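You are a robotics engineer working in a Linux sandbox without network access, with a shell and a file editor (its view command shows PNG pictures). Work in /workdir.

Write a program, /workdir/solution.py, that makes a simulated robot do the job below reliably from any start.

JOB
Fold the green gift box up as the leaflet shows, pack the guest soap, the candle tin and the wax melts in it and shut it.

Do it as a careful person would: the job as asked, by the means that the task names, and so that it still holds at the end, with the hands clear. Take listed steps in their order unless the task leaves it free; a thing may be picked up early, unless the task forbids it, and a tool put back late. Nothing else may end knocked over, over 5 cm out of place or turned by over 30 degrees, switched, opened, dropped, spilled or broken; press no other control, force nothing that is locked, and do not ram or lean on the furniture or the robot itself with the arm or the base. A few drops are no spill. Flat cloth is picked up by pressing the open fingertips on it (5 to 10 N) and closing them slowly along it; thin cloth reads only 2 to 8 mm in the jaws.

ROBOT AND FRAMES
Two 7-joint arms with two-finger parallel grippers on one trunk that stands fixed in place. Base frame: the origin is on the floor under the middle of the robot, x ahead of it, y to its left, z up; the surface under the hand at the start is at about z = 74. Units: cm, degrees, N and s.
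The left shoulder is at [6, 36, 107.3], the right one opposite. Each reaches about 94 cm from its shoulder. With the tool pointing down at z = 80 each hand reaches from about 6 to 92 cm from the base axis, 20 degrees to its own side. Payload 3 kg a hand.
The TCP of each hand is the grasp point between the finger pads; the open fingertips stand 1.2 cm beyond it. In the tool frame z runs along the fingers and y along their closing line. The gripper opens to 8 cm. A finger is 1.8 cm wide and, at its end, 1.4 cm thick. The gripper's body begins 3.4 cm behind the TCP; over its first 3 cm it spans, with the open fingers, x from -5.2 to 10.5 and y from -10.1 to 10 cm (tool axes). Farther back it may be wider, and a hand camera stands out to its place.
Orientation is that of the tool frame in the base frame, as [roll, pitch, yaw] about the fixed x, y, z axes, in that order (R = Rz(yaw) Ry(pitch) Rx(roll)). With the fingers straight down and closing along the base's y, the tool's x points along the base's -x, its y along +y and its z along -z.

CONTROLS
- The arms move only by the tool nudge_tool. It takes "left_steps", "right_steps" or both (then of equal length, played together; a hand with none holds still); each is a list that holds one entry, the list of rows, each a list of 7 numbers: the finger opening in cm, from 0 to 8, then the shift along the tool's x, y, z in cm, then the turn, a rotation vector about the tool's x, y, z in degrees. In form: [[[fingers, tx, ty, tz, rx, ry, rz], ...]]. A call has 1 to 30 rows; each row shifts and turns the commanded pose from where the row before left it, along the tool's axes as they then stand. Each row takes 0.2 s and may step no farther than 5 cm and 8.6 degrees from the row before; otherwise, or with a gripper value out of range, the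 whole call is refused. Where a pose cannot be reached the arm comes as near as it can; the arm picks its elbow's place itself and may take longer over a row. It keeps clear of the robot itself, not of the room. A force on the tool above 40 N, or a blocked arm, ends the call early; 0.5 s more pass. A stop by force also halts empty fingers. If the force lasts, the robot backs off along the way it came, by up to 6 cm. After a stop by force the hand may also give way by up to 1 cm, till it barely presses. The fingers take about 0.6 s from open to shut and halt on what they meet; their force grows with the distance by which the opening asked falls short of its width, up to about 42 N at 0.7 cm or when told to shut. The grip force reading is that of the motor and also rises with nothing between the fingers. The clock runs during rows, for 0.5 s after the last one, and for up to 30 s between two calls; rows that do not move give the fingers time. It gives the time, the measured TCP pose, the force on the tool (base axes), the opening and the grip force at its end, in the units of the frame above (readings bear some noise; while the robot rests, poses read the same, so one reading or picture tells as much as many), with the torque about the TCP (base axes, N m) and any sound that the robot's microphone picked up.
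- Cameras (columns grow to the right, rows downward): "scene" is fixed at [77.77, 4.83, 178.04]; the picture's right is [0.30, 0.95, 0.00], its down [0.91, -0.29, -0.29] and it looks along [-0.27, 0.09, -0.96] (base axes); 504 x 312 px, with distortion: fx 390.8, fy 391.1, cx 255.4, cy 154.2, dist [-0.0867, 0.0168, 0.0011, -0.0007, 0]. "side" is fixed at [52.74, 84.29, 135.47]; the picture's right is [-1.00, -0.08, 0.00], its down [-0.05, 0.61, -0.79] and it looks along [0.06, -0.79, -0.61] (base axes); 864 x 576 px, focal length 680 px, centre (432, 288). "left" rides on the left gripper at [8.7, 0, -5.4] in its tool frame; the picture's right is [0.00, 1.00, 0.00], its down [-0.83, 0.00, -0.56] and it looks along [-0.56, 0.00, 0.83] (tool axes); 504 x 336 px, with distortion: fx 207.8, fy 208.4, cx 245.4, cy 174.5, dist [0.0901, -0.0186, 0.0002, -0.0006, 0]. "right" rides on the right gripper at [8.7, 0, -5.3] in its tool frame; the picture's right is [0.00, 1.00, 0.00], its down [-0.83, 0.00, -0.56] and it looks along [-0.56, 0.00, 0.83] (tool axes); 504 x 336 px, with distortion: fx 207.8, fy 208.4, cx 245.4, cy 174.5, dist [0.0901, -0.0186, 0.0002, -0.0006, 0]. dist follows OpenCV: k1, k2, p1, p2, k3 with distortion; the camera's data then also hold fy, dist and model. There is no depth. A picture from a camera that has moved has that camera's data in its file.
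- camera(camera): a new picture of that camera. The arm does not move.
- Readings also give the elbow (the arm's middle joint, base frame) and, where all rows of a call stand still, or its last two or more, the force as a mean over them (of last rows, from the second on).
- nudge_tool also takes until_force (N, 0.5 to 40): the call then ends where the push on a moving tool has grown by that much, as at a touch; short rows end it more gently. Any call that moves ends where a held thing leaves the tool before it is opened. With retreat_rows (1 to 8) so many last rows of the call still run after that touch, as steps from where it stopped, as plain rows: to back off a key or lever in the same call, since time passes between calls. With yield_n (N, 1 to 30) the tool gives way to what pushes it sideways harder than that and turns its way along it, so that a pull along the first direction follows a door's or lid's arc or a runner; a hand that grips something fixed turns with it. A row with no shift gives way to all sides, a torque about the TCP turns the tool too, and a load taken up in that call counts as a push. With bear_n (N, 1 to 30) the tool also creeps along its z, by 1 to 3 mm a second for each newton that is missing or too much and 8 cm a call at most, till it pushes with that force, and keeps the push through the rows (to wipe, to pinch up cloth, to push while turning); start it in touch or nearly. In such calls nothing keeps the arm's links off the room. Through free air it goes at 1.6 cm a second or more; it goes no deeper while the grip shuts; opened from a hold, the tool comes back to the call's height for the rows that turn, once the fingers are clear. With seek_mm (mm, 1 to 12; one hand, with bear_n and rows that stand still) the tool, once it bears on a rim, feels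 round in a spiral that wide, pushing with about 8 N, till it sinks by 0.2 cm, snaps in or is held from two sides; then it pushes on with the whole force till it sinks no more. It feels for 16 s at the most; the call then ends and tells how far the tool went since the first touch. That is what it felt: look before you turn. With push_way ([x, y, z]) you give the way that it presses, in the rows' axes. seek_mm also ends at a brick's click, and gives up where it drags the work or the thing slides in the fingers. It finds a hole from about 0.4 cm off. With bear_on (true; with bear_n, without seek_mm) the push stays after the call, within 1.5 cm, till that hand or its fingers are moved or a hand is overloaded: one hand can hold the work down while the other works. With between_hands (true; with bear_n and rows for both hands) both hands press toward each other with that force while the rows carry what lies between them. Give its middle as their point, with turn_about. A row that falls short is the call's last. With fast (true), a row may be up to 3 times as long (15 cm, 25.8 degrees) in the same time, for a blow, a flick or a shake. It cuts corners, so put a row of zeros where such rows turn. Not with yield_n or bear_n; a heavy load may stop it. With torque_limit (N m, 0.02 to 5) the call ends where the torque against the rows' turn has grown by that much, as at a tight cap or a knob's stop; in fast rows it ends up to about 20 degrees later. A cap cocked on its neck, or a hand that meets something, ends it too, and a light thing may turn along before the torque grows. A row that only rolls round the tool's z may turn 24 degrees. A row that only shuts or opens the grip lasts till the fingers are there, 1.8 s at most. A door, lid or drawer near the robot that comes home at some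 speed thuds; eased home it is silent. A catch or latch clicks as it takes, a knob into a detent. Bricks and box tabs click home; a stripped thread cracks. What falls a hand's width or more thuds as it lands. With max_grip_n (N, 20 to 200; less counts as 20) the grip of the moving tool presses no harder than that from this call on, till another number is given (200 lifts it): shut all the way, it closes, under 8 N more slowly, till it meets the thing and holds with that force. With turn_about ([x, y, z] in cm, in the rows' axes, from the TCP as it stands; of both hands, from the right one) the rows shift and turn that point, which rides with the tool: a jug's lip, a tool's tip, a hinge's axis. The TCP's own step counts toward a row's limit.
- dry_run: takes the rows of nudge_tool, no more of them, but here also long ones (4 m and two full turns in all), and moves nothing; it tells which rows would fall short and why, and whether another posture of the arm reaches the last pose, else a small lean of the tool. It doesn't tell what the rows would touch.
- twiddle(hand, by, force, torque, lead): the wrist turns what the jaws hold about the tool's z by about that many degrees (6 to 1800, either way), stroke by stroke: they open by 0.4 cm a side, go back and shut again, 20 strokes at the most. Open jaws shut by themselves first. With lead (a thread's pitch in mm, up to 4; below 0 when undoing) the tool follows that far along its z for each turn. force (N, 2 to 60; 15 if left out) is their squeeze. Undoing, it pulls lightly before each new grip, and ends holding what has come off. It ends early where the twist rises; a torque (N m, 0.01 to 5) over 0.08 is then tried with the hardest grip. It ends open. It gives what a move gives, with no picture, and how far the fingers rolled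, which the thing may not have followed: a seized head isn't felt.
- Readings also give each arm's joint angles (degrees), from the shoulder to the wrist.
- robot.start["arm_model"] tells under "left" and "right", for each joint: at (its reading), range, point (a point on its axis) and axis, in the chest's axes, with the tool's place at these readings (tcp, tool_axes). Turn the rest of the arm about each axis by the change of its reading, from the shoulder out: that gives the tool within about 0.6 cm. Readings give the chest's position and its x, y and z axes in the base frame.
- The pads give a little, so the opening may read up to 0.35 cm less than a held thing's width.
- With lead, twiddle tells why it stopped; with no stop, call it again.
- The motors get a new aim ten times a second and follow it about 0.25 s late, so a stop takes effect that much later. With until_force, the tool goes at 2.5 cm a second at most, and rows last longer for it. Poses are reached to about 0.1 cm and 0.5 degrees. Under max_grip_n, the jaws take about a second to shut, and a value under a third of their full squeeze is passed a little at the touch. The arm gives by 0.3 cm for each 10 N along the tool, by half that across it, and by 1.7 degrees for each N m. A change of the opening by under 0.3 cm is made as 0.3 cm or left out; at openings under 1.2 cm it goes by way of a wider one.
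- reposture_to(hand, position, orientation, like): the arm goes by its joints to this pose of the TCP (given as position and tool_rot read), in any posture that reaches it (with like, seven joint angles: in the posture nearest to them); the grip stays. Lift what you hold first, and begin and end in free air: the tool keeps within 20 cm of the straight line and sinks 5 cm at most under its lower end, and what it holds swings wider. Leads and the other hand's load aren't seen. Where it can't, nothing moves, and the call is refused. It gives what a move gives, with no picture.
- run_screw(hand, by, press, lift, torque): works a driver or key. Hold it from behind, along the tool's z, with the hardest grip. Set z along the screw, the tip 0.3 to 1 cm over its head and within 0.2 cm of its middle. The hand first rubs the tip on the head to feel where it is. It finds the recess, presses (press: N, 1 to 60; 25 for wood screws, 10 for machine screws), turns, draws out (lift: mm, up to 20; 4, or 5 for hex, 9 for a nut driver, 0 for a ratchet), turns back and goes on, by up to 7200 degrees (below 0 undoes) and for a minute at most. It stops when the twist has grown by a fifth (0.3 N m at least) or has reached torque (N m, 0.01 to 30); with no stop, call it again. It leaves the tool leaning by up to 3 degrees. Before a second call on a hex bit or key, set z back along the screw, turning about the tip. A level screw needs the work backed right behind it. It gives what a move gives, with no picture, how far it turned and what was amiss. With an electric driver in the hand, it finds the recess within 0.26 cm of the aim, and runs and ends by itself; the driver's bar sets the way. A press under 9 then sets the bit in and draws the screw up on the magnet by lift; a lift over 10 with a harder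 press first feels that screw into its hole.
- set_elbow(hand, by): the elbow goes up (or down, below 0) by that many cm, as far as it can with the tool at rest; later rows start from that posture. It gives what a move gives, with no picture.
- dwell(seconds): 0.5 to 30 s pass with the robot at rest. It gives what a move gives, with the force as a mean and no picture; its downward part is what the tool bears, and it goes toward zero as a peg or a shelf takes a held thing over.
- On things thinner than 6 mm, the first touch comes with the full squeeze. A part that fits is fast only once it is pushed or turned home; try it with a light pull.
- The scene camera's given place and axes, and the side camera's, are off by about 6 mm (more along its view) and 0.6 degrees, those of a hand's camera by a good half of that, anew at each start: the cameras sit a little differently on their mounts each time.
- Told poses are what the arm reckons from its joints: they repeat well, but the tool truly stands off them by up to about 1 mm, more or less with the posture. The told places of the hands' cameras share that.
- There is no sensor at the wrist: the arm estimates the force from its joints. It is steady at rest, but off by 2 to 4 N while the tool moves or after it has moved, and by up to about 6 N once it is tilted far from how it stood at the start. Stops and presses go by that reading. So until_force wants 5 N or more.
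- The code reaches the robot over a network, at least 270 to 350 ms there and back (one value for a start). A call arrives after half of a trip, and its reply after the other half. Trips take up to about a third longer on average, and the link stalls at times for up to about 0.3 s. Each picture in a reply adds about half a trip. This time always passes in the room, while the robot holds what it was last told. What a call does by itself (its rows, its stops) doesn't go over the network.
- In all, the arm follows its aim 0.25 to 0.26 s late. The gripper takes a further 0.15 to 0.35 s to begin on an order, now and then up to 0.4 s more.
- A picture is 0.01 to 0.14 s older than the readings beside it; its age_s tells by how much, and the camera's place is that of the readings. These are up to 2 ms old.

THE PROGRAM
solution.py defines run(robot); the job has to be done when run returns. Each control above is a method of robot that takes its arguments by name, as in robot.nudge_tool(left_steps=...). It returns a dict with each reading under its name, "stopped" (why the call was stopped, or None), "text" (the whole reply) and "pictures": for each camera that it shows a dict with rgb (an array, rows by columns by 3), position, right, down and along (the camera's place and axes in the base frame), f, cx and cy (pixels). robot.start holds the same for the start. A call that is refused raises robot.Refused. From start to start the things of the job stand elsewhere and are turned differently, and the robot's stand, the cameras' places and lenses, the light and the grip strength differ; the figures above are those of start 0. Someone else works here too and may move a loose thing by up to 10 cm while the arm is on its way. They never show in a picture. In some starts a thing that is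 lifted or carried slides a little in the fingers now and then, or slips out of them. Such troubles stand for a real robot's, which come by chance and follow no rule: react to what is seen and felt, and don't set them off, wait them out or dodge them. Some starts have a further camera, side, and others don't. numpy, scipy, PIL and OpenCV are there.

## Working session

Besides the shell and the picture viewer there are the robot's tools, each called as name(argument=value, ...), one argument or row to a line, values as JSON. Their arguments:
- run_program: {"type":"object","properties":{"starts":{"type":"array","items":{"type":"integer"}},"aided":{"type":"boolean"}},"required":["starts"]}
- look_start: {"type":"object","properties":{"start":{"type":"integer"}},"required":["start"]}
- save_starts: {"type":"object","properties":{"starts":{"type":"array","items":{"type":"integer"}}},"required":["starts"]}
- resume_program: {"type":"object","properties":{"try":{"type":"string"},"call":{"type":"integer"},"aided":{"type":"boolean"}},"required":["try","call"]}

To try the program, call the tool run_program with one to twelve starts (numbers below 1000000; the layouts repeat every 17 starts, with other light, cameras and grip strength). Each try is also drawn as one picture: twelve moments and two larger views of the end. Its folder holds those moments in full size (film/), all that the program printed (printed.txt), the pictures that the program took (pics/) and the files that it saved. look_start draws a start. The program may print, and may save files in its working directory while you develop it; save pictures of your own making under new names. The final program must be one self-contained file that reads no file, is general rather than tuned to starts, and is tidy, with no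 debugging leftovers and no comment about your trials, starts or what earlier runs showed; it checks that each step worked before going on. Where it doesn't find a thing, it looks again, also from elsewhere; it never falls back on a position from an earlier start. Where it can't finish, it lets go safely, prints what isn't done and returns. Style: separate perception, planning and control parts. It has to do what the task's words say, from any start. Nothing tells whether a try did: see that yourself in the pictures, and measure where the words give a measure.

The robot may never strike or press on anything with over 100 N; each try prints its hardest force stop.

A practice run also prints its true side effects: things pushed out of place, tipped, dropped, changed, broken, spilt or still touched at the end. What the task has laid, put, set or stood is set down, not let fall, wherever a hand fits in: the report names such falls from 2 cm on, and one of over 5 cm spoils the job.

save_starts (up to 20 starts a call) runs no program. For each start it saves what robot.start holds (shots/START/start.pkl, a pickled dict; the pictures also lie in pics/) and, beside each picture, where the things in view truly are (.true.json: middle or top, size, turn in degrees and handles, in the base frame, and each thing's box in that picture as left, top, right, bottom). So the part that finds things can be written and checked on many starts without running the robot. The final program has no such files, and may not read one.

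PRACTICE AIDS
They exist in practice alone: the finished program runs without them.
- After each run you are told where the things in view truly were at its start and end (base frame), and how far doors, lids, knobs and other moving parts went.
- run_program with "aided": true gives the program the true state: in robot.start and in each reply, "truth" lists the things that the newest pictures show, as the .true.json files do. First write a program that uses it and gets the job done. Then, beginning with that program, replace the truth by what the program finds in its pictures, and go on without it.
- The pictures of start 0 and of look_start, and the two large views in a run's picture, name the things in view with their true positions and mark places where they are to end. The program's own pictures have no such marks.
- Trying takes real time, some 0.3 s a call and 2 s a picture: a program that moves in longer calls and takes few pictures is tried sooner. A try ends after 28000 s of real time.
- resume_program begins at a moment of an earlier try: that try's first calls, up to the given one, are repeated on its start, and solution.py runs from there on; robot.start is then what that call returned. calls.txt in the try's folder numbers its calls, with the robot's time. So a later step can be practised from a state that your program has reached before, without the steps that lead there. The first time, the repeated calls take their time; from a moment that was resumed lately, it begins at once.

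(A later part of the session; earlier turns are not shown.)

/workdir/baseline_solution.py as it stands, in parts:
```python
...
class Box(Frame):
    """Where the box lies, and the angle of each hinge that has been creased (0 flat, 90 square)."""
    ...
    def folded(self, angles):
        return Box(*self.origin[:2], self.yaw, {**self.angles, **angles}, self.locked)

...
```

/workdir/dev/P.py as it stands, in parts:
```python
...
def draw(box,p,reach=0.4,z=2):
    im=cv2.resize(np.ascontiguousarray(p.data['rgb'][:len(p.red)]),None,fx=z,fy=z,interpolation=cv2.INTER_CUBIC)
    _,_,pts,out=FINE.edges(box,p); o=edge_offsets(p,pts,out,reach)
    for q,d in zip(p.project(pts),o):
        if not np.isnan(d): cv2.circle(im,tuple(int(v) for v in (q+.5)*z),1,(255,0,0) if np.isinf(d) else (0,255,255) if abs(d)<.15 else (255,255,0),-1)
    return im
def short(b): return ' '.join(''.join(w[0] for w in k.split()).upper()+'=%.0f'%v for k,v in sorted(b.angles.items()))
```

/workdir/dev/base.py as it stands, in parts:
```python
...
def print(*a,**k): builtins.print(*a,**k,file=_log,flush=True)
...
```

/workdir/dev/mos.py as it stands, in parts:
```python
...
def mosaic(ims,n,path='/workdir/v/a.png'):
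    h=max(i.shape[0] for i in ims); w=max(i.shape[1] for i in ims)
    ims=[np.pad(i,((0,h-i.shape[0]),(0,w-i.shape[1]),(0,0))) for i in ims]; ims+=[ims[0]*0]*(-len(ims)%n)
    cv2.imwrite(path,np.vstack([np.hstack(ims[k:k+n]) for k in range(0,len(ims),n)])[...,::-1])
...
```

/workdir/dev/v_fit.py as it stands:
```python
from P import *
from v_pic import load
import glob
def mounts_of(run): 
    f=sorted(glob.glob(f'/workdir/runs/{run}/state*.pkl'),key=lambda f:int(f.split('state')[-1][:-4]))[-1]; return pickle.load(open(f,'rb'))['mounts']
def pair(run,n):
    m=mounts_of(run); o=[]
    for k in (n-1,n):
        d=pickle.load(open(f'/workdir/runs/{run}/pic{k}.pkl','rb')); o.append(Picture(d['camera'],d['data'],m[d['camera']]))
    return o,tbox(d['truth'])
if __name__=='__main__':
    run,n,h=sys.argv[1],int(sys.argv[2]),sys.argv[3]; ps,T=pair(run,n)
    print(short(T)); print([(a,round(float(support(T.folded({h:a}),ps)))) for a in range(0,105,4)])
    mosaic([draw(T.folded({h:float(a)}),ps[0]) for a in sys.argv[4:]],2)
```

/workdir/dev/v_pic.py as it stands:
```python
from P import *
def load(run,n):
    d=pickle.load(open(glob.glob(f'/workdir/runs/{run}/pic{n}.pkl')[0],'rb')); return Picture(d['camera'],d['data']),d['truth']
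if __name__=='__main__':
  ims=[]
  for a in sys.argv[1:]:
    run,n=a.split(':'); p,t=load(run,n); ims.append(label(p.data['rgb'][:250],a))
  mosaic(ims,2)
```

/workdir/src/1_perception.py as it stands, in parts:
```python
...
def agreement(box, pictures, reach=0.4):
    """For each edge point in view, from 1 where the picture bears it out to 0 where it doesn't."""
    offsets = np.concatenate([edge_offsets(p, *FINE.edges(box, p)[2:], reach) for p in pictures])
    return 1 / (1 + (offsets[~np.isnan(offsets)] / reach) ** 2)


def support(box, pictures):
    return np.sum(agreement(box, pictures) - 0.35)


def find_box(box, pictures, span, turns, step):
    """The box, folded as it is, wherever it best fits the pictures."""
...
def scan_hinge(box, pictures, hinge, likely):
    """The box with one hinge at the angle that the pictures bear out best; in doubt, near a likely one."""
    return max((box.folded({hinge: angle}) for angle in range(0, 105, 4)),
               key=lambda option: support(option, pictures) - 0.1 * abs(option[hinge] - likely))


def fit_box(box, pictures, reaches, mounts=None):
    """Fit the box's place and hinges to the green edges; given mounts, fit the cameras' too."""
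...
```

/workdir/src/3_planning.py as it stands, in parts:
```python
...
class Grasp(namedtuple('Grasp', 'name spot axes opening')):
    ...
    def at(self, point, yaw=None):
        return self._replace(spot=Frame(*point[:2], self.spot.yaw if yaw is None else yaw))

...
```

```bash
cd /workdir/dev && cat > t_wing.py <<'E'
from v_fit import *
for run,n,prev in (('112_start13',45,(44.7,3.7,0.4,29)),('107_start3',47,(58.1,6.2,-0.3,31)),('109_start3',44,(58.2,6.6,0.1,28))):
    ps,T=pair(run,n); print(run,T.origin,T.yaw,short(T))
    g=Box(*prev[:3],{'back wall':prev[3],'far wing':90,'near wing':90,'flap':19,'far back ear':88,'near back ear':88},True)
    def sh(t,b): print(' ',t,(b.origin-T.origin)[:2],'%.1f'%(b.yaw-T.yaw),short(b),'%.2f %.0f'%(np.mean(agreement(b,ps)),support(b,ps)))
    b=find_box(g,ps,12,range(-20,21,5),1.5); sh('find',b)
    b=fit_box(b,ps,(1.5,0.8)); sh('fit',b)
    for h in ('back wall','far wing','near wing'): b=scan_hinge(b,ps,h,g[h])
    sh('scan',b); b=fit_box(b,ps,(0.6,0.3)); sh('fine',b)
    c=fit_box(b,ps,(1.0,0.6,0.3)); sh('again',c)
    t=fit_box(g.at(*T.origin[:2],T.yaw).folded({'back wall':23}),ps,(0.6,0.3)); sh('true',t)
    if n==45: mosaic([draw(b,p) for p in ps],1)
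E
python3 t_wing.py
```

```text
112_start13 [45.6  3.4 74. ] 2.0 BW=24 FBE=87 FFE=90 FS=89 FW=90 F=18 FW=89 IW=89 NBE=88 NFE=90 NS=89 NW=90 WT=90
  find [-0.9  1.8] -1.6 BW=29 FBE=88 FW=90 F=19 NBE=88 NW=90 0.23 -30
  fit [-0.47  1.78] -1.1 BW=29 FBE=88 FW=90 F=19 NBE=88 NW=90 0.46 29
  scan [-0.47  1.78] -1.1 BW=28 FBE=88 FW=92 F=19 NBE=88 NW=92 0.47 32
  fine [-0.13  1.34] -0.5 BW=27 FBE=88 FW=93 F=19 NBE=89 NW=90 0.65 79
  again [-0.07  0.14] 0.0 BW=23 FBE=90 FW=89 F=19 NBE=89 NW=90 0.93 151
  true [-0.04 -0.  ] 0.1 BW=23 FBE=88 FW=89 F=19 NBE=87 NW=90 0.95 157
107_start3 [59.2  6.1 74. ] 2.0 BW=26 FBE=88 FFE=90 FS=89 FW=90 F=-4 FW=89 IW=91 NBE=87 NFE=90 NS=89 NW=90 WT=88
  find [-1.1  1.6] -2.3 BW=31 FBE=88 FW=90 F=19 NBE=88 NW=90 0.14 -54
  fit [0.13 1.46] -0.6 BW=30 FBE=88 FW=90 F=19 NBE=88 NW=90 0.55 52
  scan [0.13 1.46] -0.6 BW=28 FBE=88 FW=92 F=19 NBE=88 NW=88 0.54 49
  fine [0.1  0.76] -0.5 BW=26 FBE=89 FW=90 F=19 NBE=90 NW=89 0.66 82
  again [0.13 0.07] -0.2 BW=21 FBE=91 FW=85 F=19 NBE=89 NW=85 0.85 133
  true [ 0.13 -0.05] -0.3 BW=24 FBE=89 FW=89 F=19 NBE=88 NW=90 0.87 139
109_start3 [59.1  6.6 74. ] 2.0 BW=24 FBE=88 FFE=90 FS=89 FW=90 F=30 FW=89 IW=90 NBE=87 NFE=90 NS=89 NW=90 WT=90
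  find [-0.9  1.5] -1.9 BW=28 FBE=88 FW=90 F=19 NBE=88 NW=90 0.16 -50
  fit [0.02 0.03] 0.3 BW=25 FBE=90 FW=93 F=19 NBE=90 NW=92 0.75 105
  scan [0.02 0.03] 0.3 BW=24 FBE=90 FW=84 F=19 NBE=90 NW=92 0.75 105
  fine [ 0.18 -0.1 ] -0.1 BW=26 FBE=89 FW=93 F=19 NBE=87 NW=94 0.88 139
  again [ 0.19 -0.14] -0.1 BW=26 FBE=89 FW=93 F=19 NBE=87 NW=93 0.89 138
  true [ 0.18 -0.09] -0.1 BW=23 FBE=89 FW=90 F=19 NBE=88 NW=90 0.86 136
```

```bash
cd /workdir && ls && ls src dev && wc -l src/* && cat final.sh build.sh
```

```text
__pycache__
al.sh
baseline_solution.py
brief.sh
build.sh
dev
final.sh
geo0.py
grid.py
last.sh
lock.sh
ortho.py
pics
q.sh
runs
shots
show.sh
solution.py
src
src_bak1
src_bak2
src_bak3
start0
sum.sh
tabs.sh
v
dev:
P.py
S.py
base.py
chroma.py
clear.py
comp.py
e1.py
e10.py
e11.py
e12.py
e13.py
e14.py
e15.py
e16.py
e17.py
e2.py
e3.py
e4.py
e5.py
e6.py
e7.py
e8.py
e9.py
ed.py
guard.py
guard2.py
iksim.py
itemmos.py
kin.py
kinsim.py
lay.pkl
lay.py
leaf.py
lint.py
load.py
mos.py
orth17.py
pack.py
sk.py
t_box.py
t_col.py
t_ear.py
t_ear2.py
t_ear3.py
t_false.py
t_items.py
t_lay.py
t_near.py
t_place.py
t_place2.py
t_plan.py
t_post.py
t_start.py
t_tin.py
t_tw.py
t_wing.py
v_fit.py
v_items.py
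v_pic.py
v_shut.py
x_click.py
x_dry.py
x_dry2.py
x_ear.py
x_front.py
x_nopack.py
x_roll.py

src:
0_head.py
1_perception.py
3_planning.py
4_arms.py
5_skills.py
6_job.py
dev_log.py
dev_run.py
t1.py
   224 src/0_head.py
   309 src/1_perception.py
   217 src/3_planning.py
   225 src/4_arms.py
   589 src/5_skills.py
   330 src/6_job.py
    83 src/dev_log.py
    59 src/dev_run.py
     9 src/t1.py
  2045 total
# sh final.sh: the final program, without the development lines
cd /workdir
cat src/0_head.py src/1_perception.py src/3_planning.py src/4_arms.py src/5_skills.py src/6_job.py | grep -v '#D$' | sed 's/ as why:$/:/' > solution.py
python3 -m py_compile solution.py && python3 dev/lint.py solution.py
# sh build.sh [run:call ...] [extra.py]: dev build, optionally with the states saved at those calls (chosen by the clock)
cd /workdir
cat src/0_head.py src/1_perception.py src/3_planning.py src/4_arms.py src/5_skills.py src/6_job.py src/dev_log.py > solution.py
python3 - "$@" >> solution.py <<'P'
import sys,glob,pickle,re
S={}; extra=''
for a in sys.argv[1:]:
    if a.endswith('.py'): extra+=open(a).read(); continue
    r,n=a.split(':'); d=glob.glob('runs/%s'%r)[0]
    s=pickle.load(open(d+'/state%s.pkl'%n,'rb'))
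    s['mounts']={h:m.tolist() for h,m in s['mounts'].items()}; s['cal']=any(s['mounts']['left']); s['edge']=float(s['edge']); s['grips']={h:float(g) for h,g in s['grips'].items()}
    S[int(re.search(r'#%s t=(\d+)'%n,open(d+'/log.txt').read()).group(1))]=s
print('STATES=%r'%S); print(extra)
P
python3 -m py_compile solution.py
```

```bash
cd /workdir && cat src/0_head.py src/1_perception.py
```

```text
"""Fold the green gift box, pack the soap, the tin and the wax melts in it and shut it.

Lengths are in cm, angles in degrees, forces in N. The box's frame has its origin on the table under
the middle of the floor panel, u across the blank (away from the robot), v toward the lid, z up.
"""
import math
import re
from collections import namedtuple
from contextlib import suppress
from functools import partial

import cv2
import numpy as np
from scipy import ndimage
from scipy.optimize import least_squares
from scipy.spatial.transform import Rotation

# ---------------------------------------------------------------------------------------------
# Geometry
# ---------------------------------------------------------------------------------------------

U, V, UP = np.eye(3)
DOWN = -UP
HANDS = {'left': 1, 'right': -1}  # the side of the box, along v, on which each hand works
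TIP = 1.2                         # fingertips beyond the TCP
HALF_FINGER = 0.9                 # half a finger's width
FINGER = 1.35                     # a fingertip's thickness
OPEN = 8.0
WRIST_RANGE = (-65, 195)          # of the right hand; the left one's is its mirror image
TABLE = 74.0

Pose = namedtuple('Pose', 'p R grip')


def sin(deg):
    return math.sin(math.radians(deg))


def cos(deg):
    return math.cos(math.radians(deg))


def wrapped(angle, period=360):
    return (angle + period / 2) % period - period / 2


def unit(v):
    v = np.asarray(v, float)
    return v / np.linalg.norm(v, axis=-1, keepdims=True)


def turn(axis, deg):
    return cv2.Rodrigues(unit(axis) * math.radians(deg))[0]


def tool_axes(z, x):
    """Orientation with the fingers along z and the camera toward x."""
    z = unit(z)
    x = unit(np.asarray(x, float) - z * np.dot(x, z))
    return np.stack([x, np.cross(z, x), z], axis=1)


def lengthwise(lean=0.0):
    """Jaws closing along v, camera toward the robot, fingers leaning toward +v."""
    return tool_axes([0, sin(lean), -cos(lean)], -U)


def crosswise(hand, lean=0.0):
    """Jaws closing along u, wrist and camera leaning out to the hand's own side."""
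    side = HANDS[hand]
    return tool_axes([0, -side * sin(lean), -cos(lean)], side * V)


def wrist_angle(hand, R):
    """How far the hand is turned about the vertical, within the range of its wrist."""
    middle = -HANDS[hand] * np.mean(WRIST_RANGE)
    return middle + wrapped(math.degrees(math.atan2(-R[1, 0], -R[0, 0])) - middle)


def shifted(pose, by):
    return pose._replace(p=pose.p + by)


class Frame:
    """A level frame on the table."""

    def __init__(self, x, y, yaw):
        self.origin = np.array([x, y, TABLE], float)
        self.yaw = float(yaw)
        self.R = turn(UP, yaw)

    def point(self, local):
        return self.origin + np.asarray(local, float) @ self.R.T

    def way(self, local):
        return np.asarray(local, float) @ self.R.T

    def local(self, point):
        return (np.asarray(point, float) - self.origin) @ self.R

    def offset(self, u, v, yaw=0.0):
        return Frame(*self.point((u, v, 0))[:2], self.yaw + yaw)

    def distance(self, other):
        return np.linalg.norm(other.origin - self.origin)

    def pose(self, at, axes, grip, tool_point=(0, 0, TIP)):
        """The pose that puts a point of the tool at a point of this frame."""
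        R = self.R @ axes
        return Pose(self.point(at) - R @ np.asarray(tool_point, float), R, grip)


# ---------------------------------------------------------------------------------------------
# The things of the job
# ---------------------------------------------------------------------------------------------

CARD = 0.3
SIDE_HINGE, END_HINGE, WALL = 8.15, 8.65, 5.0
EAR_HINGE = 8.33
LID, FLAP = 16.31, 4.14
FLAP_HINGE = END_HINGE + WALL + LID
WING_HINGE, WING, WING_MIDDLE = 7.71, 4.19, 23.3

Panel = namedtuple('Panel', 'parent hinge outward corners')


def blank_panels():
    """The convex panels of the flat blank, parents first, each with the hinge that it turns on."""

    def strip(inner, half_inner, outer, half_outer):
        return [(-half_inner, inner), (half_inner, inner), (half_outer, outer), (-half_outer, outer)]

    panels = {
        'floor': (None, (0, 0), V, strip(-END_HINGE, SIDE_HINGE, END_HINGE, SIDE_HINGE)),
        'front wall': ('floor', (0, -END_HINGE), -V, strip(-END_HINGE, SIDE_HINGE, -13.65, SIDE_HINGE)),
        'wall top': ('front wall', (0, -13.65), -V, strip(-13.65, 7.85, -14.31, 7.85)),
        'inner wall': ('wall top', (0, -14.31), -V, strip(-14.31, 7.85, -19.25, 7.6)),
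        'back wall': ('floor', (0, END_HINGE), V, strip(END_HINGE, SIDE_HINGE, 13.65, SIDE_HINGE)),
        'lid': ('back wall', (0, 13.65), V, strip(13.65, WING_HINGE, FLAP_HINGE, WING_HINGE)),
        'flap': ('lid', (0, FLAP_HINGE), V, strip(FLAP_HINGE, 7.15, FLAP_HINGE + FLAP, 6.0))}
    for name, side in SIDES.items():
        def mirrored(*corners):
            return [(side * u, v) for u, v in corners]
        panels[name + ' side'] = ('floor', (side * SIDE_HINGE, 0), side * U, mirrored(
            (SIDE_HINGE, -EAR_HINGE), (13.15, -EAR_HINGE), (13.15, EAR_HINGE), (SIDE_HINGE, EAR_HINGE)))
        for ear, tip in ((' front ear', -14.25), (' back ear', 14.0)):
            end = np.sign(tip)
            panels[name + ear] = (name + ' side', (0, end * EAR_HINGE), end * V, mirrored(
                (8.45, end * EAR_HINGE), (13.0, end * EAR_HINGE), (13.0, tip - 2 * end), (12.0, tip), (8.45, tip)))
        panels[name + ' wing'] = ('lid', (side * WING_HINGE, 0), side * U, mirrored(
            (WING_HINGE, 14.3), (9.3, 14.9), (10.8, 16.5), (11.9, 19.0), (11.9, 27.7), (WING_HINGE, 29.3)))
    return {name: Panel(parent, np.r_[hinge, 0.0], outward, np.c_[corners, np.zeros(len(corners))])
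            for name, (parent, hinge, outward, corners) in panels.items()}


SIDES = {'far': 1, 'near': -1}
PANELS = blank_panels()


def both(panel):
    return [side + ' ' + panel for side in SIDES]


TABS = 2
LOCKED_BY_TABS = ['front wall', 'inner wall', *both('side'), *both('front ear')]


class Box(Frame):
    """Where the box lies, and the angle of each hinge that has been creased (0 flat, 90 square)."""

    def __init__(self, x, y, yaw, angles=(), locked=False):
        super().__init__(x, y, yaw)
        self.angles, self.locked = dict(angles), locked

    def __getitem__(self, hinge):
        hinge = 'inner wall' if hinge == 'wall top' else hinge  # the two creases of the roll-over move alike
        return 89.5 if self.locked and hinge in LOCKED_BY_TABS else self.angles.get(hinge, 0.0)

    def folded(self, angles):
        return Box(*self.origin[:2], self.yaw, {**self.angles, **angles}, self.locked)

    def at(self, x, y, yaw):
        return Box(x, y, yaw, self.angles, self.locked)

    def with_tabs_in(self):
        free = {hinge: angle for hinge, angle in self.angles.items() if hinge not in LOCKED_BY_TABS}
        return Box(*self.origin[:2], self.yaw, free, True)

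    def surrounds(self, frame):
        return self.locked and abs(self.local(frame.origin)).max() < SIDE_HINGE

    def floor_under(self, frame):
        return CARD * self.surrounds(frame)

    def placements(self):
        """For each panel, the turn and the shift from the flat blank into the base frame."""
        placed = {None: (self.R, self.origin + CARD / 2 * UP)}
        for name, panel in PANELS.items():
            R, t = placed[panel.parent]
            fold = turn(np.cross(panel.outward, UP), self[name])
            placed[name] = (R @ fold, t + R @ (panel.hinge - fold @ panel.hinge))
        return [placed[name] for name in PANELS]


GOAL = 6.8  # half the square within the box that the wings and the flap leave free

Kind = namedtuple('Kind', 'length width height round red contrast')  # contrast: of its rim, in warmth
ITEMS = {'guest soap': Kind(7.0, 4.6, 2.2, False, False, 0.05),
         'candle tin': Kind(5.2, 5.2, 2.2, True, False, 0.12),
         'wax melts': Kind(5.6, 3.8, 2.0, False, True, 0.3)}

LEAFLET_WIDTH, LEAFLET_DEPTH, LEAFLET_HEIGHT, LEAFLET_LEAN = 42.0, 19.3, 26.5, 27.0

RING = np.array([(cos(angle), sin(angle), 0) for angle in np.arange(5.625, 360, 11.25)])


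def rim_of(kind, margin=0.0):
    """Points round an item's foot, in its own frame."""
    ring = RING if kind.round else RING / abs(RING).max(axis=1, keepdims=True)
    return ring * [kind.length / 2 + margin, kind.width / 2 + margin, 0]


def rim_normals(kind):
    return RING if kind.round else np.sign(RING) * (abs(RING) == abs(RING).max(axis=1, keepdims=True))


# ---------------------------------------------------------------------------------------------
# Perception: pictures
# ---------------------------------------------------------------------------------------------

class Picture:
    """A camera's picture, balanced so that the table is grey, with the camera's geometry."""

    def __init__(self, camera, data, mount=np.zeros(6)):
        self.camera, self.data = camera, data
        self.remount(mount)
        rgb = cv2.GaussianBlur(np.asarray(data['rgb'], np.float32), (0, 0), 0.8)
        if camera in HANDS:
            rgb = rgb[:int(0.72 * len(rgb))]  # the fingers fill the rest
        light = rgb.sum(axis=2)
        rgb *= 180 / np.median(rgb[light >= np.percentile(light, 70)], axis=0)
        r, g, b = cv2.split(np.log(rgb + 8))
        self.red, self.yellow = r - g, g - b
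        self.warmth = np.maximum(r - b, -0.04)
        self.green = np.clip((g - r - 0.05) / 0.12, 0, 1)
        self.contrast = rgb[..., 1] - 1.3 * rgb[..., 0]

    def remount(self, mount):
        """Correct the camera's given place by a shift and a turn, both in its own axes."""
        axes = np.array([self.data['right'], self.data['down'], self.data['along']], float)
        self.position = np.array(self.data['position']) + mount[:3] @ axes
        self.axes = cv2.Rodrigues(np.radians(mount[3:]))[0] @ axes

    def project(self, points):
        data = self.data
        x, y, z = np.moveaxis((points - self.position) @ self.axes.T, -1, 0)
        z = np.maximum(z, np.hypot(x, y) / 2 + 1e-6)
        x, y = x / z, y / z
        k1, k2, p1, p2, k3 = data.get('dist', np.zeros(5))
        r2 = x * x + y * y
        gain = 1 + r2 * (k1 + r2 * (k2 + r2 * k3))
        x, y = x * gain + 2 * p1 * x * y + p2 * (r2 + 2 * x * x), y * gain + p1 * (r2 + 2 * y * y) + 2 * p2 * x * y
        return np.stack([data['cx'] + data['f'] * x, data['cy'] + data.get('fy', data['f']) * y], axis=-1) - 0.5

    def read(self, layer, points):
        """A layer's values at a table of points; nan where they are out of view."""
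        pixels = self.project(points).astype(np.float32)
        return cv2.remap(layer, pixels, None, cv2.INTER_LINEAR, borderValue=math.nan)


def level_grid(xs, ys, z):
    return np.stack(np.broadcast_arrays(xs[:, None], ys[None, :], z), axis=-1)


def search(template, pictures, around, span, turns, step):
    """The frame near another at which a template of green and plain points fits the pictures best."""
    shifts = level_grid(*[np.arange(-span, span + step / 2, step)] * 2, 0.0).reshape(-1, 1, 3)
    best = (-math.inf, around)
    for by in turns:
        frame, score = Frame(*around.origin[:2], around.yaw + by), 0
        for picture in pictures:
            green, plain = template(frame, picture)
            score += (np.nansum(picture.read(picture.green, green + shifts), axis=1)
                      - np.nansum(picture.read(picture.green, plain + shifts), axis=1))
        top = np.argmax(score)
        if score[top] > best[0]:
            best = (score[top], Frame(*(frame.origin + shifts[top, 0])[:2], frame.yaw))
    return best


# ---------------------------------------------------------------------------------------------
# Perception: the box
# ---------------------------------------------------------------------------------------------

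class Outline:
    """Points along the rims of the box's panels, and which of them a camera sees as green edges."""

    def __init__(self, spacing):
        self.bounds, rims = [], []
        for index, panel in enumerate(PANELS.values()):
            sides = np.roll(panel.corners, -1, axis=0) - panel.corners
            normals = unit(np.cross(sides, UP))
            normals *= np.sign(normals[0] @ (panel.corners[0] - panel.corners.mean(axis=0)))
            self.bounds.append((normals, np.sum(normals * panel.corners, axis=1)))
            for corner, side, normal in zip(panel.corners, sides, normals):
                count = round(np.linalg.norm(side) / spacing)
                rims += [(index, corner + side * (k + 0.5) / count, normal) for k in range(count)]
        self.panel, self.point, self.normal = map(np.array, zip(*rims))
        beyond = self.point + 0.1 * self.normal
        self.cut = ~np.any([np.all(beyond @ normals.T < limits, axis=1) for normals, limits in self.bounds], axis=0)

    def depth(self, placements, eye, points):
        """How far before each point the line of sight meets the box; -inf where it misses."""
        nearest = np.full(len(points), -np.inf)
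        for (R, t), (normals, limits) in zip(placements, self.bounds):
            start, sight = (eye - t) @ R, (points - eye) @ R
            part = (math.copysign(CARD / 2, start[2]) - start[2]) / (sight[:, 2] + 1e-9)
            hit = (part > 0) & np.all((start + part[:, None] * sight) @ normals.T < limits + 0.05, axis=1)
            nearest[hit] = np.maximum(nearest, (1 - part) * np.linalg.norm(sight, axis=1))[hit]
        return nearest

    @staticmethod
    def placed(placements, panel, points):
        R, t = map(np.array, zip(*placements))
        return np.einsum('nij,nj->ni', R[panel], points) + t[panel]

    def edges(self, box, picture):
        """Edges in sight: their panels, places on the blank, places in the room and ways out."""
        placements, eye = box.placements(), picture.position
        R = np.array([R for R, _ in placements])[self.panel]
        face, normal = R[:, :, 2], np.einsum('nij,nj->ni', R, self.normal)
        sight = unit(self.placed(placements, self.panel, self.point) - eye)
        facing = -np.sum(face * sight, axis=1)
        flat = self.point + np.outer(np.sign(facing), CARD / 2 * UP)
        points = self.placed(placements, self.panel, flat)
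        out = unit(np.cross(np.cross(face, normal), sight))
        out *= np.sign(np.sum(out * normal, axis=1))[:, None]
        inside, outside = np.split(self.depth(placements, eye, np.r_[points - 0.2 * out, points + 0.5 * out]), 2)
        bare = self.cut & (np.sum(normal * sight, axis=1) < -0.5) & (outside < 0)
        seen = (inside > -np.inf) & (inside < 1) & (abs(facing) > 0.1) & (bare | (outside == -np.inf))
        return self.panel[seen], flat[seen], points[seen], out[seen]


FINE, COARSE = Outline(0.7), Outline(2.0)


def shows(hinge, angle):
    """Whether the cameras can judge a hinge. From above a low panel looks flat, unless it carries the long lid,
    and the flap hides against the lid."""
    return angle >= {'back wall': 8, 'flap': math.inf}.get(hinge, 25)


def edge_offsets(picture, points, out, reach):
    """How far from each point the green ends: nan out of view, inf where it doesn't within reach."""
    step = 0.08
    along = step * np.arange(-round(reach / step) - 3, round(reach / step) + 4)
    line = points[:, None] + along[:, None] * out[:, None]
    contrast, green = picture.read(picture.contrast, line), picture.read(picture.green, line)
    drop = (contrast[:, :-2] - contrast[:, 2:])[:, 2:-2] * (green[:, :-6] > 0.5)
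    drop *= 1 - 0.4 * (along[3:-3] / reach) ** 2
    peak = np.argmax(np.nan_to_num(drop), axis=1)
    near = abs(np.arange(drop.shape[1]) - peak[:, None]) <= 2
    weights = near * np.maximum(drop - 0.5 * drop.max(axis=1, keepdims=True), 1e-6)
    offsets = weights @ along[3:-3] / weights.sum(axis=1)
    found = (drop.max(axis=1) > 7) & (peak > 0) & (peak < drop.shape[1] - 1)
    return np.where(np.isnan(contrast).any(axis=1), np.nan, np.where(found, offsets, np.inf))


def agreement(box, pictures, reach=0.4):
    """For each edge point in view, from 1 where the picture bears it out to 0 where it doesn't."""
    offsets = np.concatenate([edge_offsets(p, *FINE.edges(box, p)[2:], reach) for p in pictures])
    return 1 / (1 + (offsets[~np.isnan(offsets)] / reach) ** 2)


def support(box, pictures):
    return np.sum(agreement(box, pictures) - 0.35)


def find_box(box, pictures, span, turns, step):
    """The box, folded as it is, wherever it best fits the pictures."""

    def template(frame, picture):
        _, _, points, out = COARSE.edges(box.at(*frame.origin[:2], frame.yaw), picture)
        return points - step * out, points + step * out

    _, frame = search(template, pictures, box, span, turns, step)
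    return box.at(*frame.origin[:2], frame.yaw)


def scan_hinge(box, pictures, hinge, likely):
    """The box with one hinge at the angle that the pictures bear out best; in doubt, near a likely one."""
    return max((box.folded({hinge: angle}) for angle in range(0, 105, 4)),
               key=lambda option: support(option, pictures) - 0.1 * abs(option[hinge] - likely))


def fit_box(box, pictures, reaches, mounts=None):
    """Fit the box's place and hinges to the green edges; given mounts, fit the cameras' too."""
    hinges, cameras = [hinge for hinge, angle in box.angles.items() if shows(hinge, angle)], list(mounts or ())
    guess = np.concatenate([box.origin[:2], [box.yaw], [box[hinge] for hinge in hinges], *(mounts[c] for c in cameras)])
    doubt = np.concatenate([[9, 9, 30], np.full(len(hinges), 4), np.full(6 * len(cameras), 0.15)])

    def unpack(values):
        for camera, mount in zip(cameras, values[3 + len(hinges):].reshape(-1, 6)):
            mounts[camera] = mount
            for picture in pictures:
                if picture.camera == camera:
                    picture.remount(mount)
        return box.at(*values[:3]).folded(dict(zip(hinges, values[3:])))

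    def misses(values):
        placements = unpack(values).placements()
        return np.concatenate([(values - guess) / doubt] + [
            np.sum((picture.project(FINE.placed(placements, panel, flat)) - target) * across, axis=1)
            for picture, panel, flat, target, across in matches])

    values = guess
    for reach in reaches:
        box, matches = unpack(values), []
        for picture in pictures:
            panel, flat, points, out = FINE.edges(box, picture)
            offsets = edge_offsets(picture, points, out, reach)
            found = np.isfinite(offsets)
            panel, flat, points, out = panel[found], flat[found], points[found], out[found]
            target = picture.project(points + offsets[found, None] * out)
            across = unit(picture.project(points + 0.1 * out) - picture.project(points))
            matches.append((picture, panel, flat, target, across))
        values = least_squares(misses, values, loss='soft_l1', f_scale=2 * reach, x_scale=doubt, max_nfev=6).x
    return unpack(values)


def follow_box(guesses, pictures, hinges):
    """The box that the pictures show, given guesses at it and the hinges that may have moved."""
    options = []
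    for guess in guesses:
        box = fit_box(find_box(guess, pictures, 12, range(-20, 21, 5), 1.5), pictures, (1.5, 0.8))
        for hinge in hinges:
            box = scan_hinge(box, pictures, hinge, guess[hinge])
        options.append(fit_box(box, pictures, (0.6, 0.3)))
        if np.mean(agreement(options[-1], pictures)) > 0.88:
            break
    return max(options, key=lambda option: support(option, pictures))


# ---------------------------------------------------------------------------------------------
# Perception: the table, the leaflet and the items
# ---------------------------------------------------------------------------------------------

def find_table_edge(pictures, box):
    """The x of the table's near edge, where the yellower floor begins; None if it doesn't show."""
    xs = np.arange(box.origin[0] - 40, box.origin[0], 0.5)
    grid, steps = level_grid(xs, np.arange(-40.0, 50), TABLE), 0
    for picture in pictures:
        yellow = np.where(picture.read(picture.green, grid) > 0, np.nan, picture.read(picture.yellow, grid))
        steps += np.nansum(np.clip(yellow[:-3] - yellow[3:] - 0.02, 0, 0.06) * (yellow[3:] < 0.06), axis=1)
    return xs[np.argmax(steps)] + 0.75 if steps.max() > 0.8 else None


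def find_leaflet(pictures, box):
    """The middle of the leaflet's lower edge, u pointing behind it; None if it doesn't show."""
    drawings = [(v, up, 1.3) for v in (-15, -5, 5, 15) for up in (14.3, 23)] + [(v, 5, 2.4) for v in (-10, 10)]
    patch = [(across, up) for across in (-1, 0, 1) for up in (-1, 0, 1)]
    green = [(v + a * size, up + b * size) for v, up, size in drawings for a, b in patch]
    plain = [(v + 5 * a, up + 4.4 * b) for v, up, _ in drawings for a, b in patch if a or b]
    sheet = np.array([V, U * sin(LEAFLET_LEAN) + UP * cos(LEAFLET_LEAN)])

    def template(frame, _):
        return frame.point(green @ sheet), frame.point(plain @ sheet)

    _, frame = search(template, pictures, Frame(box.origin[0] + 30, box.origin[1] + 10, 0), 27, range(-40, 41, 5), 1.5)
    score, frame = search(template, pictures, frame, 2, range(-5, 6), 0.5)
    return frame if score > 25 else None


Sighting = namedtuple('Sighting', 'score name frame')


def warm_spots(picture, table_edge):
    """The places on the table that are warmer in colour than the ground round them."""
    grid = level_grid(*(middle + np.arange(-45, 45, 0.5) for middle in picture.position[:2]), TABLE + 1.5)
    warmth = picture.read(picture.warmth, grid)
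    usable = ~np.isnan(warmth) & (grid[..., 0] > table_edge + 1)
    warmth = np.where(usable, np.minimum(warmth, 0.3), 0)
    near, round_about = (cv2.GaussianBlur(warmth, (0, 0), blur) / (cv2.GaussianBlur(usable * 1.0, (0, 0), blur) + 1e-6)
                         for blur in (3.5, 8))
    rise = (near - round_about) * ndimage.binary_erosion(usable, iterations=2)
    peaks = (rise == ndimage.maximum_filter(rise, 9)) & (rise > 0.015)
    return [Frame(x, y, 0) for x, y, _ in grid[peaks][np.argsort(-rise[peaks])[:10]]]


def find_items(picture, table_edge, box, known):
    """Where a hand's picture shows each item; it takes less to confirm a known place than to find a new one."""
    spots = warm_spots(picture, table_edge) + list(known.values())
    if box.locked:
        spots += [box.offset(u, v) for u in (-4, 0, 4) for v in (-4, 0, 4)]

    def sighting(name, spot):
        score, frame = fit_item(picture, name, spot, box.floor_under(spot))
        away = frame.distance(known[name]) if name in known else 5
        if away < 1.5:
            return Sighting(score + 0.2, name, frame if score > 0.66 else known[name])
        return Sighting(score - 0.15 * (away > 13), name, frame)

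    sightings = [max((sighting(name, spot) for name in ITEMS), key=lambda s: s.score) for spot in spots]
    return {name: frame for score, name, frame in sorted(sightings, key=lambda s: s.score) if score > 0.66}


def fit_item(picture, name, frame, floor):
    """How well, and where near a frame, an item's outline follows a step from its warm colour to the ground's."""
    kind = ITEMS[name]
    for span, step, turns in ((2.4, 0.4, range(0, 180, 10)), (0.4, 0.1, range(-6, 7, 2))):
        shifts = level_grid(*[np.arange(-span, span + step / 2, step)] * 2, floor).reshape(-1, 1, 3)
        options = []
        for by in [0] if kind.round else turns:
            turned = frame.offset(0, 0, by)
            rim, out = turned.point(rim_of(kind)), turned.way(rim_normals(kind))
            rim[:, 2] += kind.height * (np.sum((picture.position - rim) * out, axis=1) < 0)
            across = (0.15 + step / 2) * out
            inside, outside = (picture.read(picture.warmth, rim + way * across + shifts) for way in (-1, 1))
            clear = ~(outside > 0.45)  # of the other items
            steps = np.nan_to_num(inside - outside) * clear
            scores = np.tanh(steps / kind.contrast).sum(axis=1) / np.maximum(clear.sum(axis=1), 0.75 * len(rim))
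            merits = scores + np.minimum(steps, 0.3).mean(axis=1)
            best = np.argmax(merits)
            options.append((merits[best], scores[best], by, shifts[best, 0]))
        _, score, by, shift = max(options, key=lambda option: option[0])
        frame = Frame(*(frame.origin + shift)[:2], frame.yaw + by)
    top = frame.point([part * rim_of(kind) + (floor + kind.height) * UP for part in (0.3, 0.5, 0.7)])
    red = np.mean(np.nan_to_num(picture.read(picture.red, top)))
    return score * ((red > 0.25) == kind.red), frame


def in_view(picture, name, frame):
    return not np.isnan(picture.read(picture.red, frame.point([rim_of(ITEMS[name], 1.5) + UP]))).any()
```

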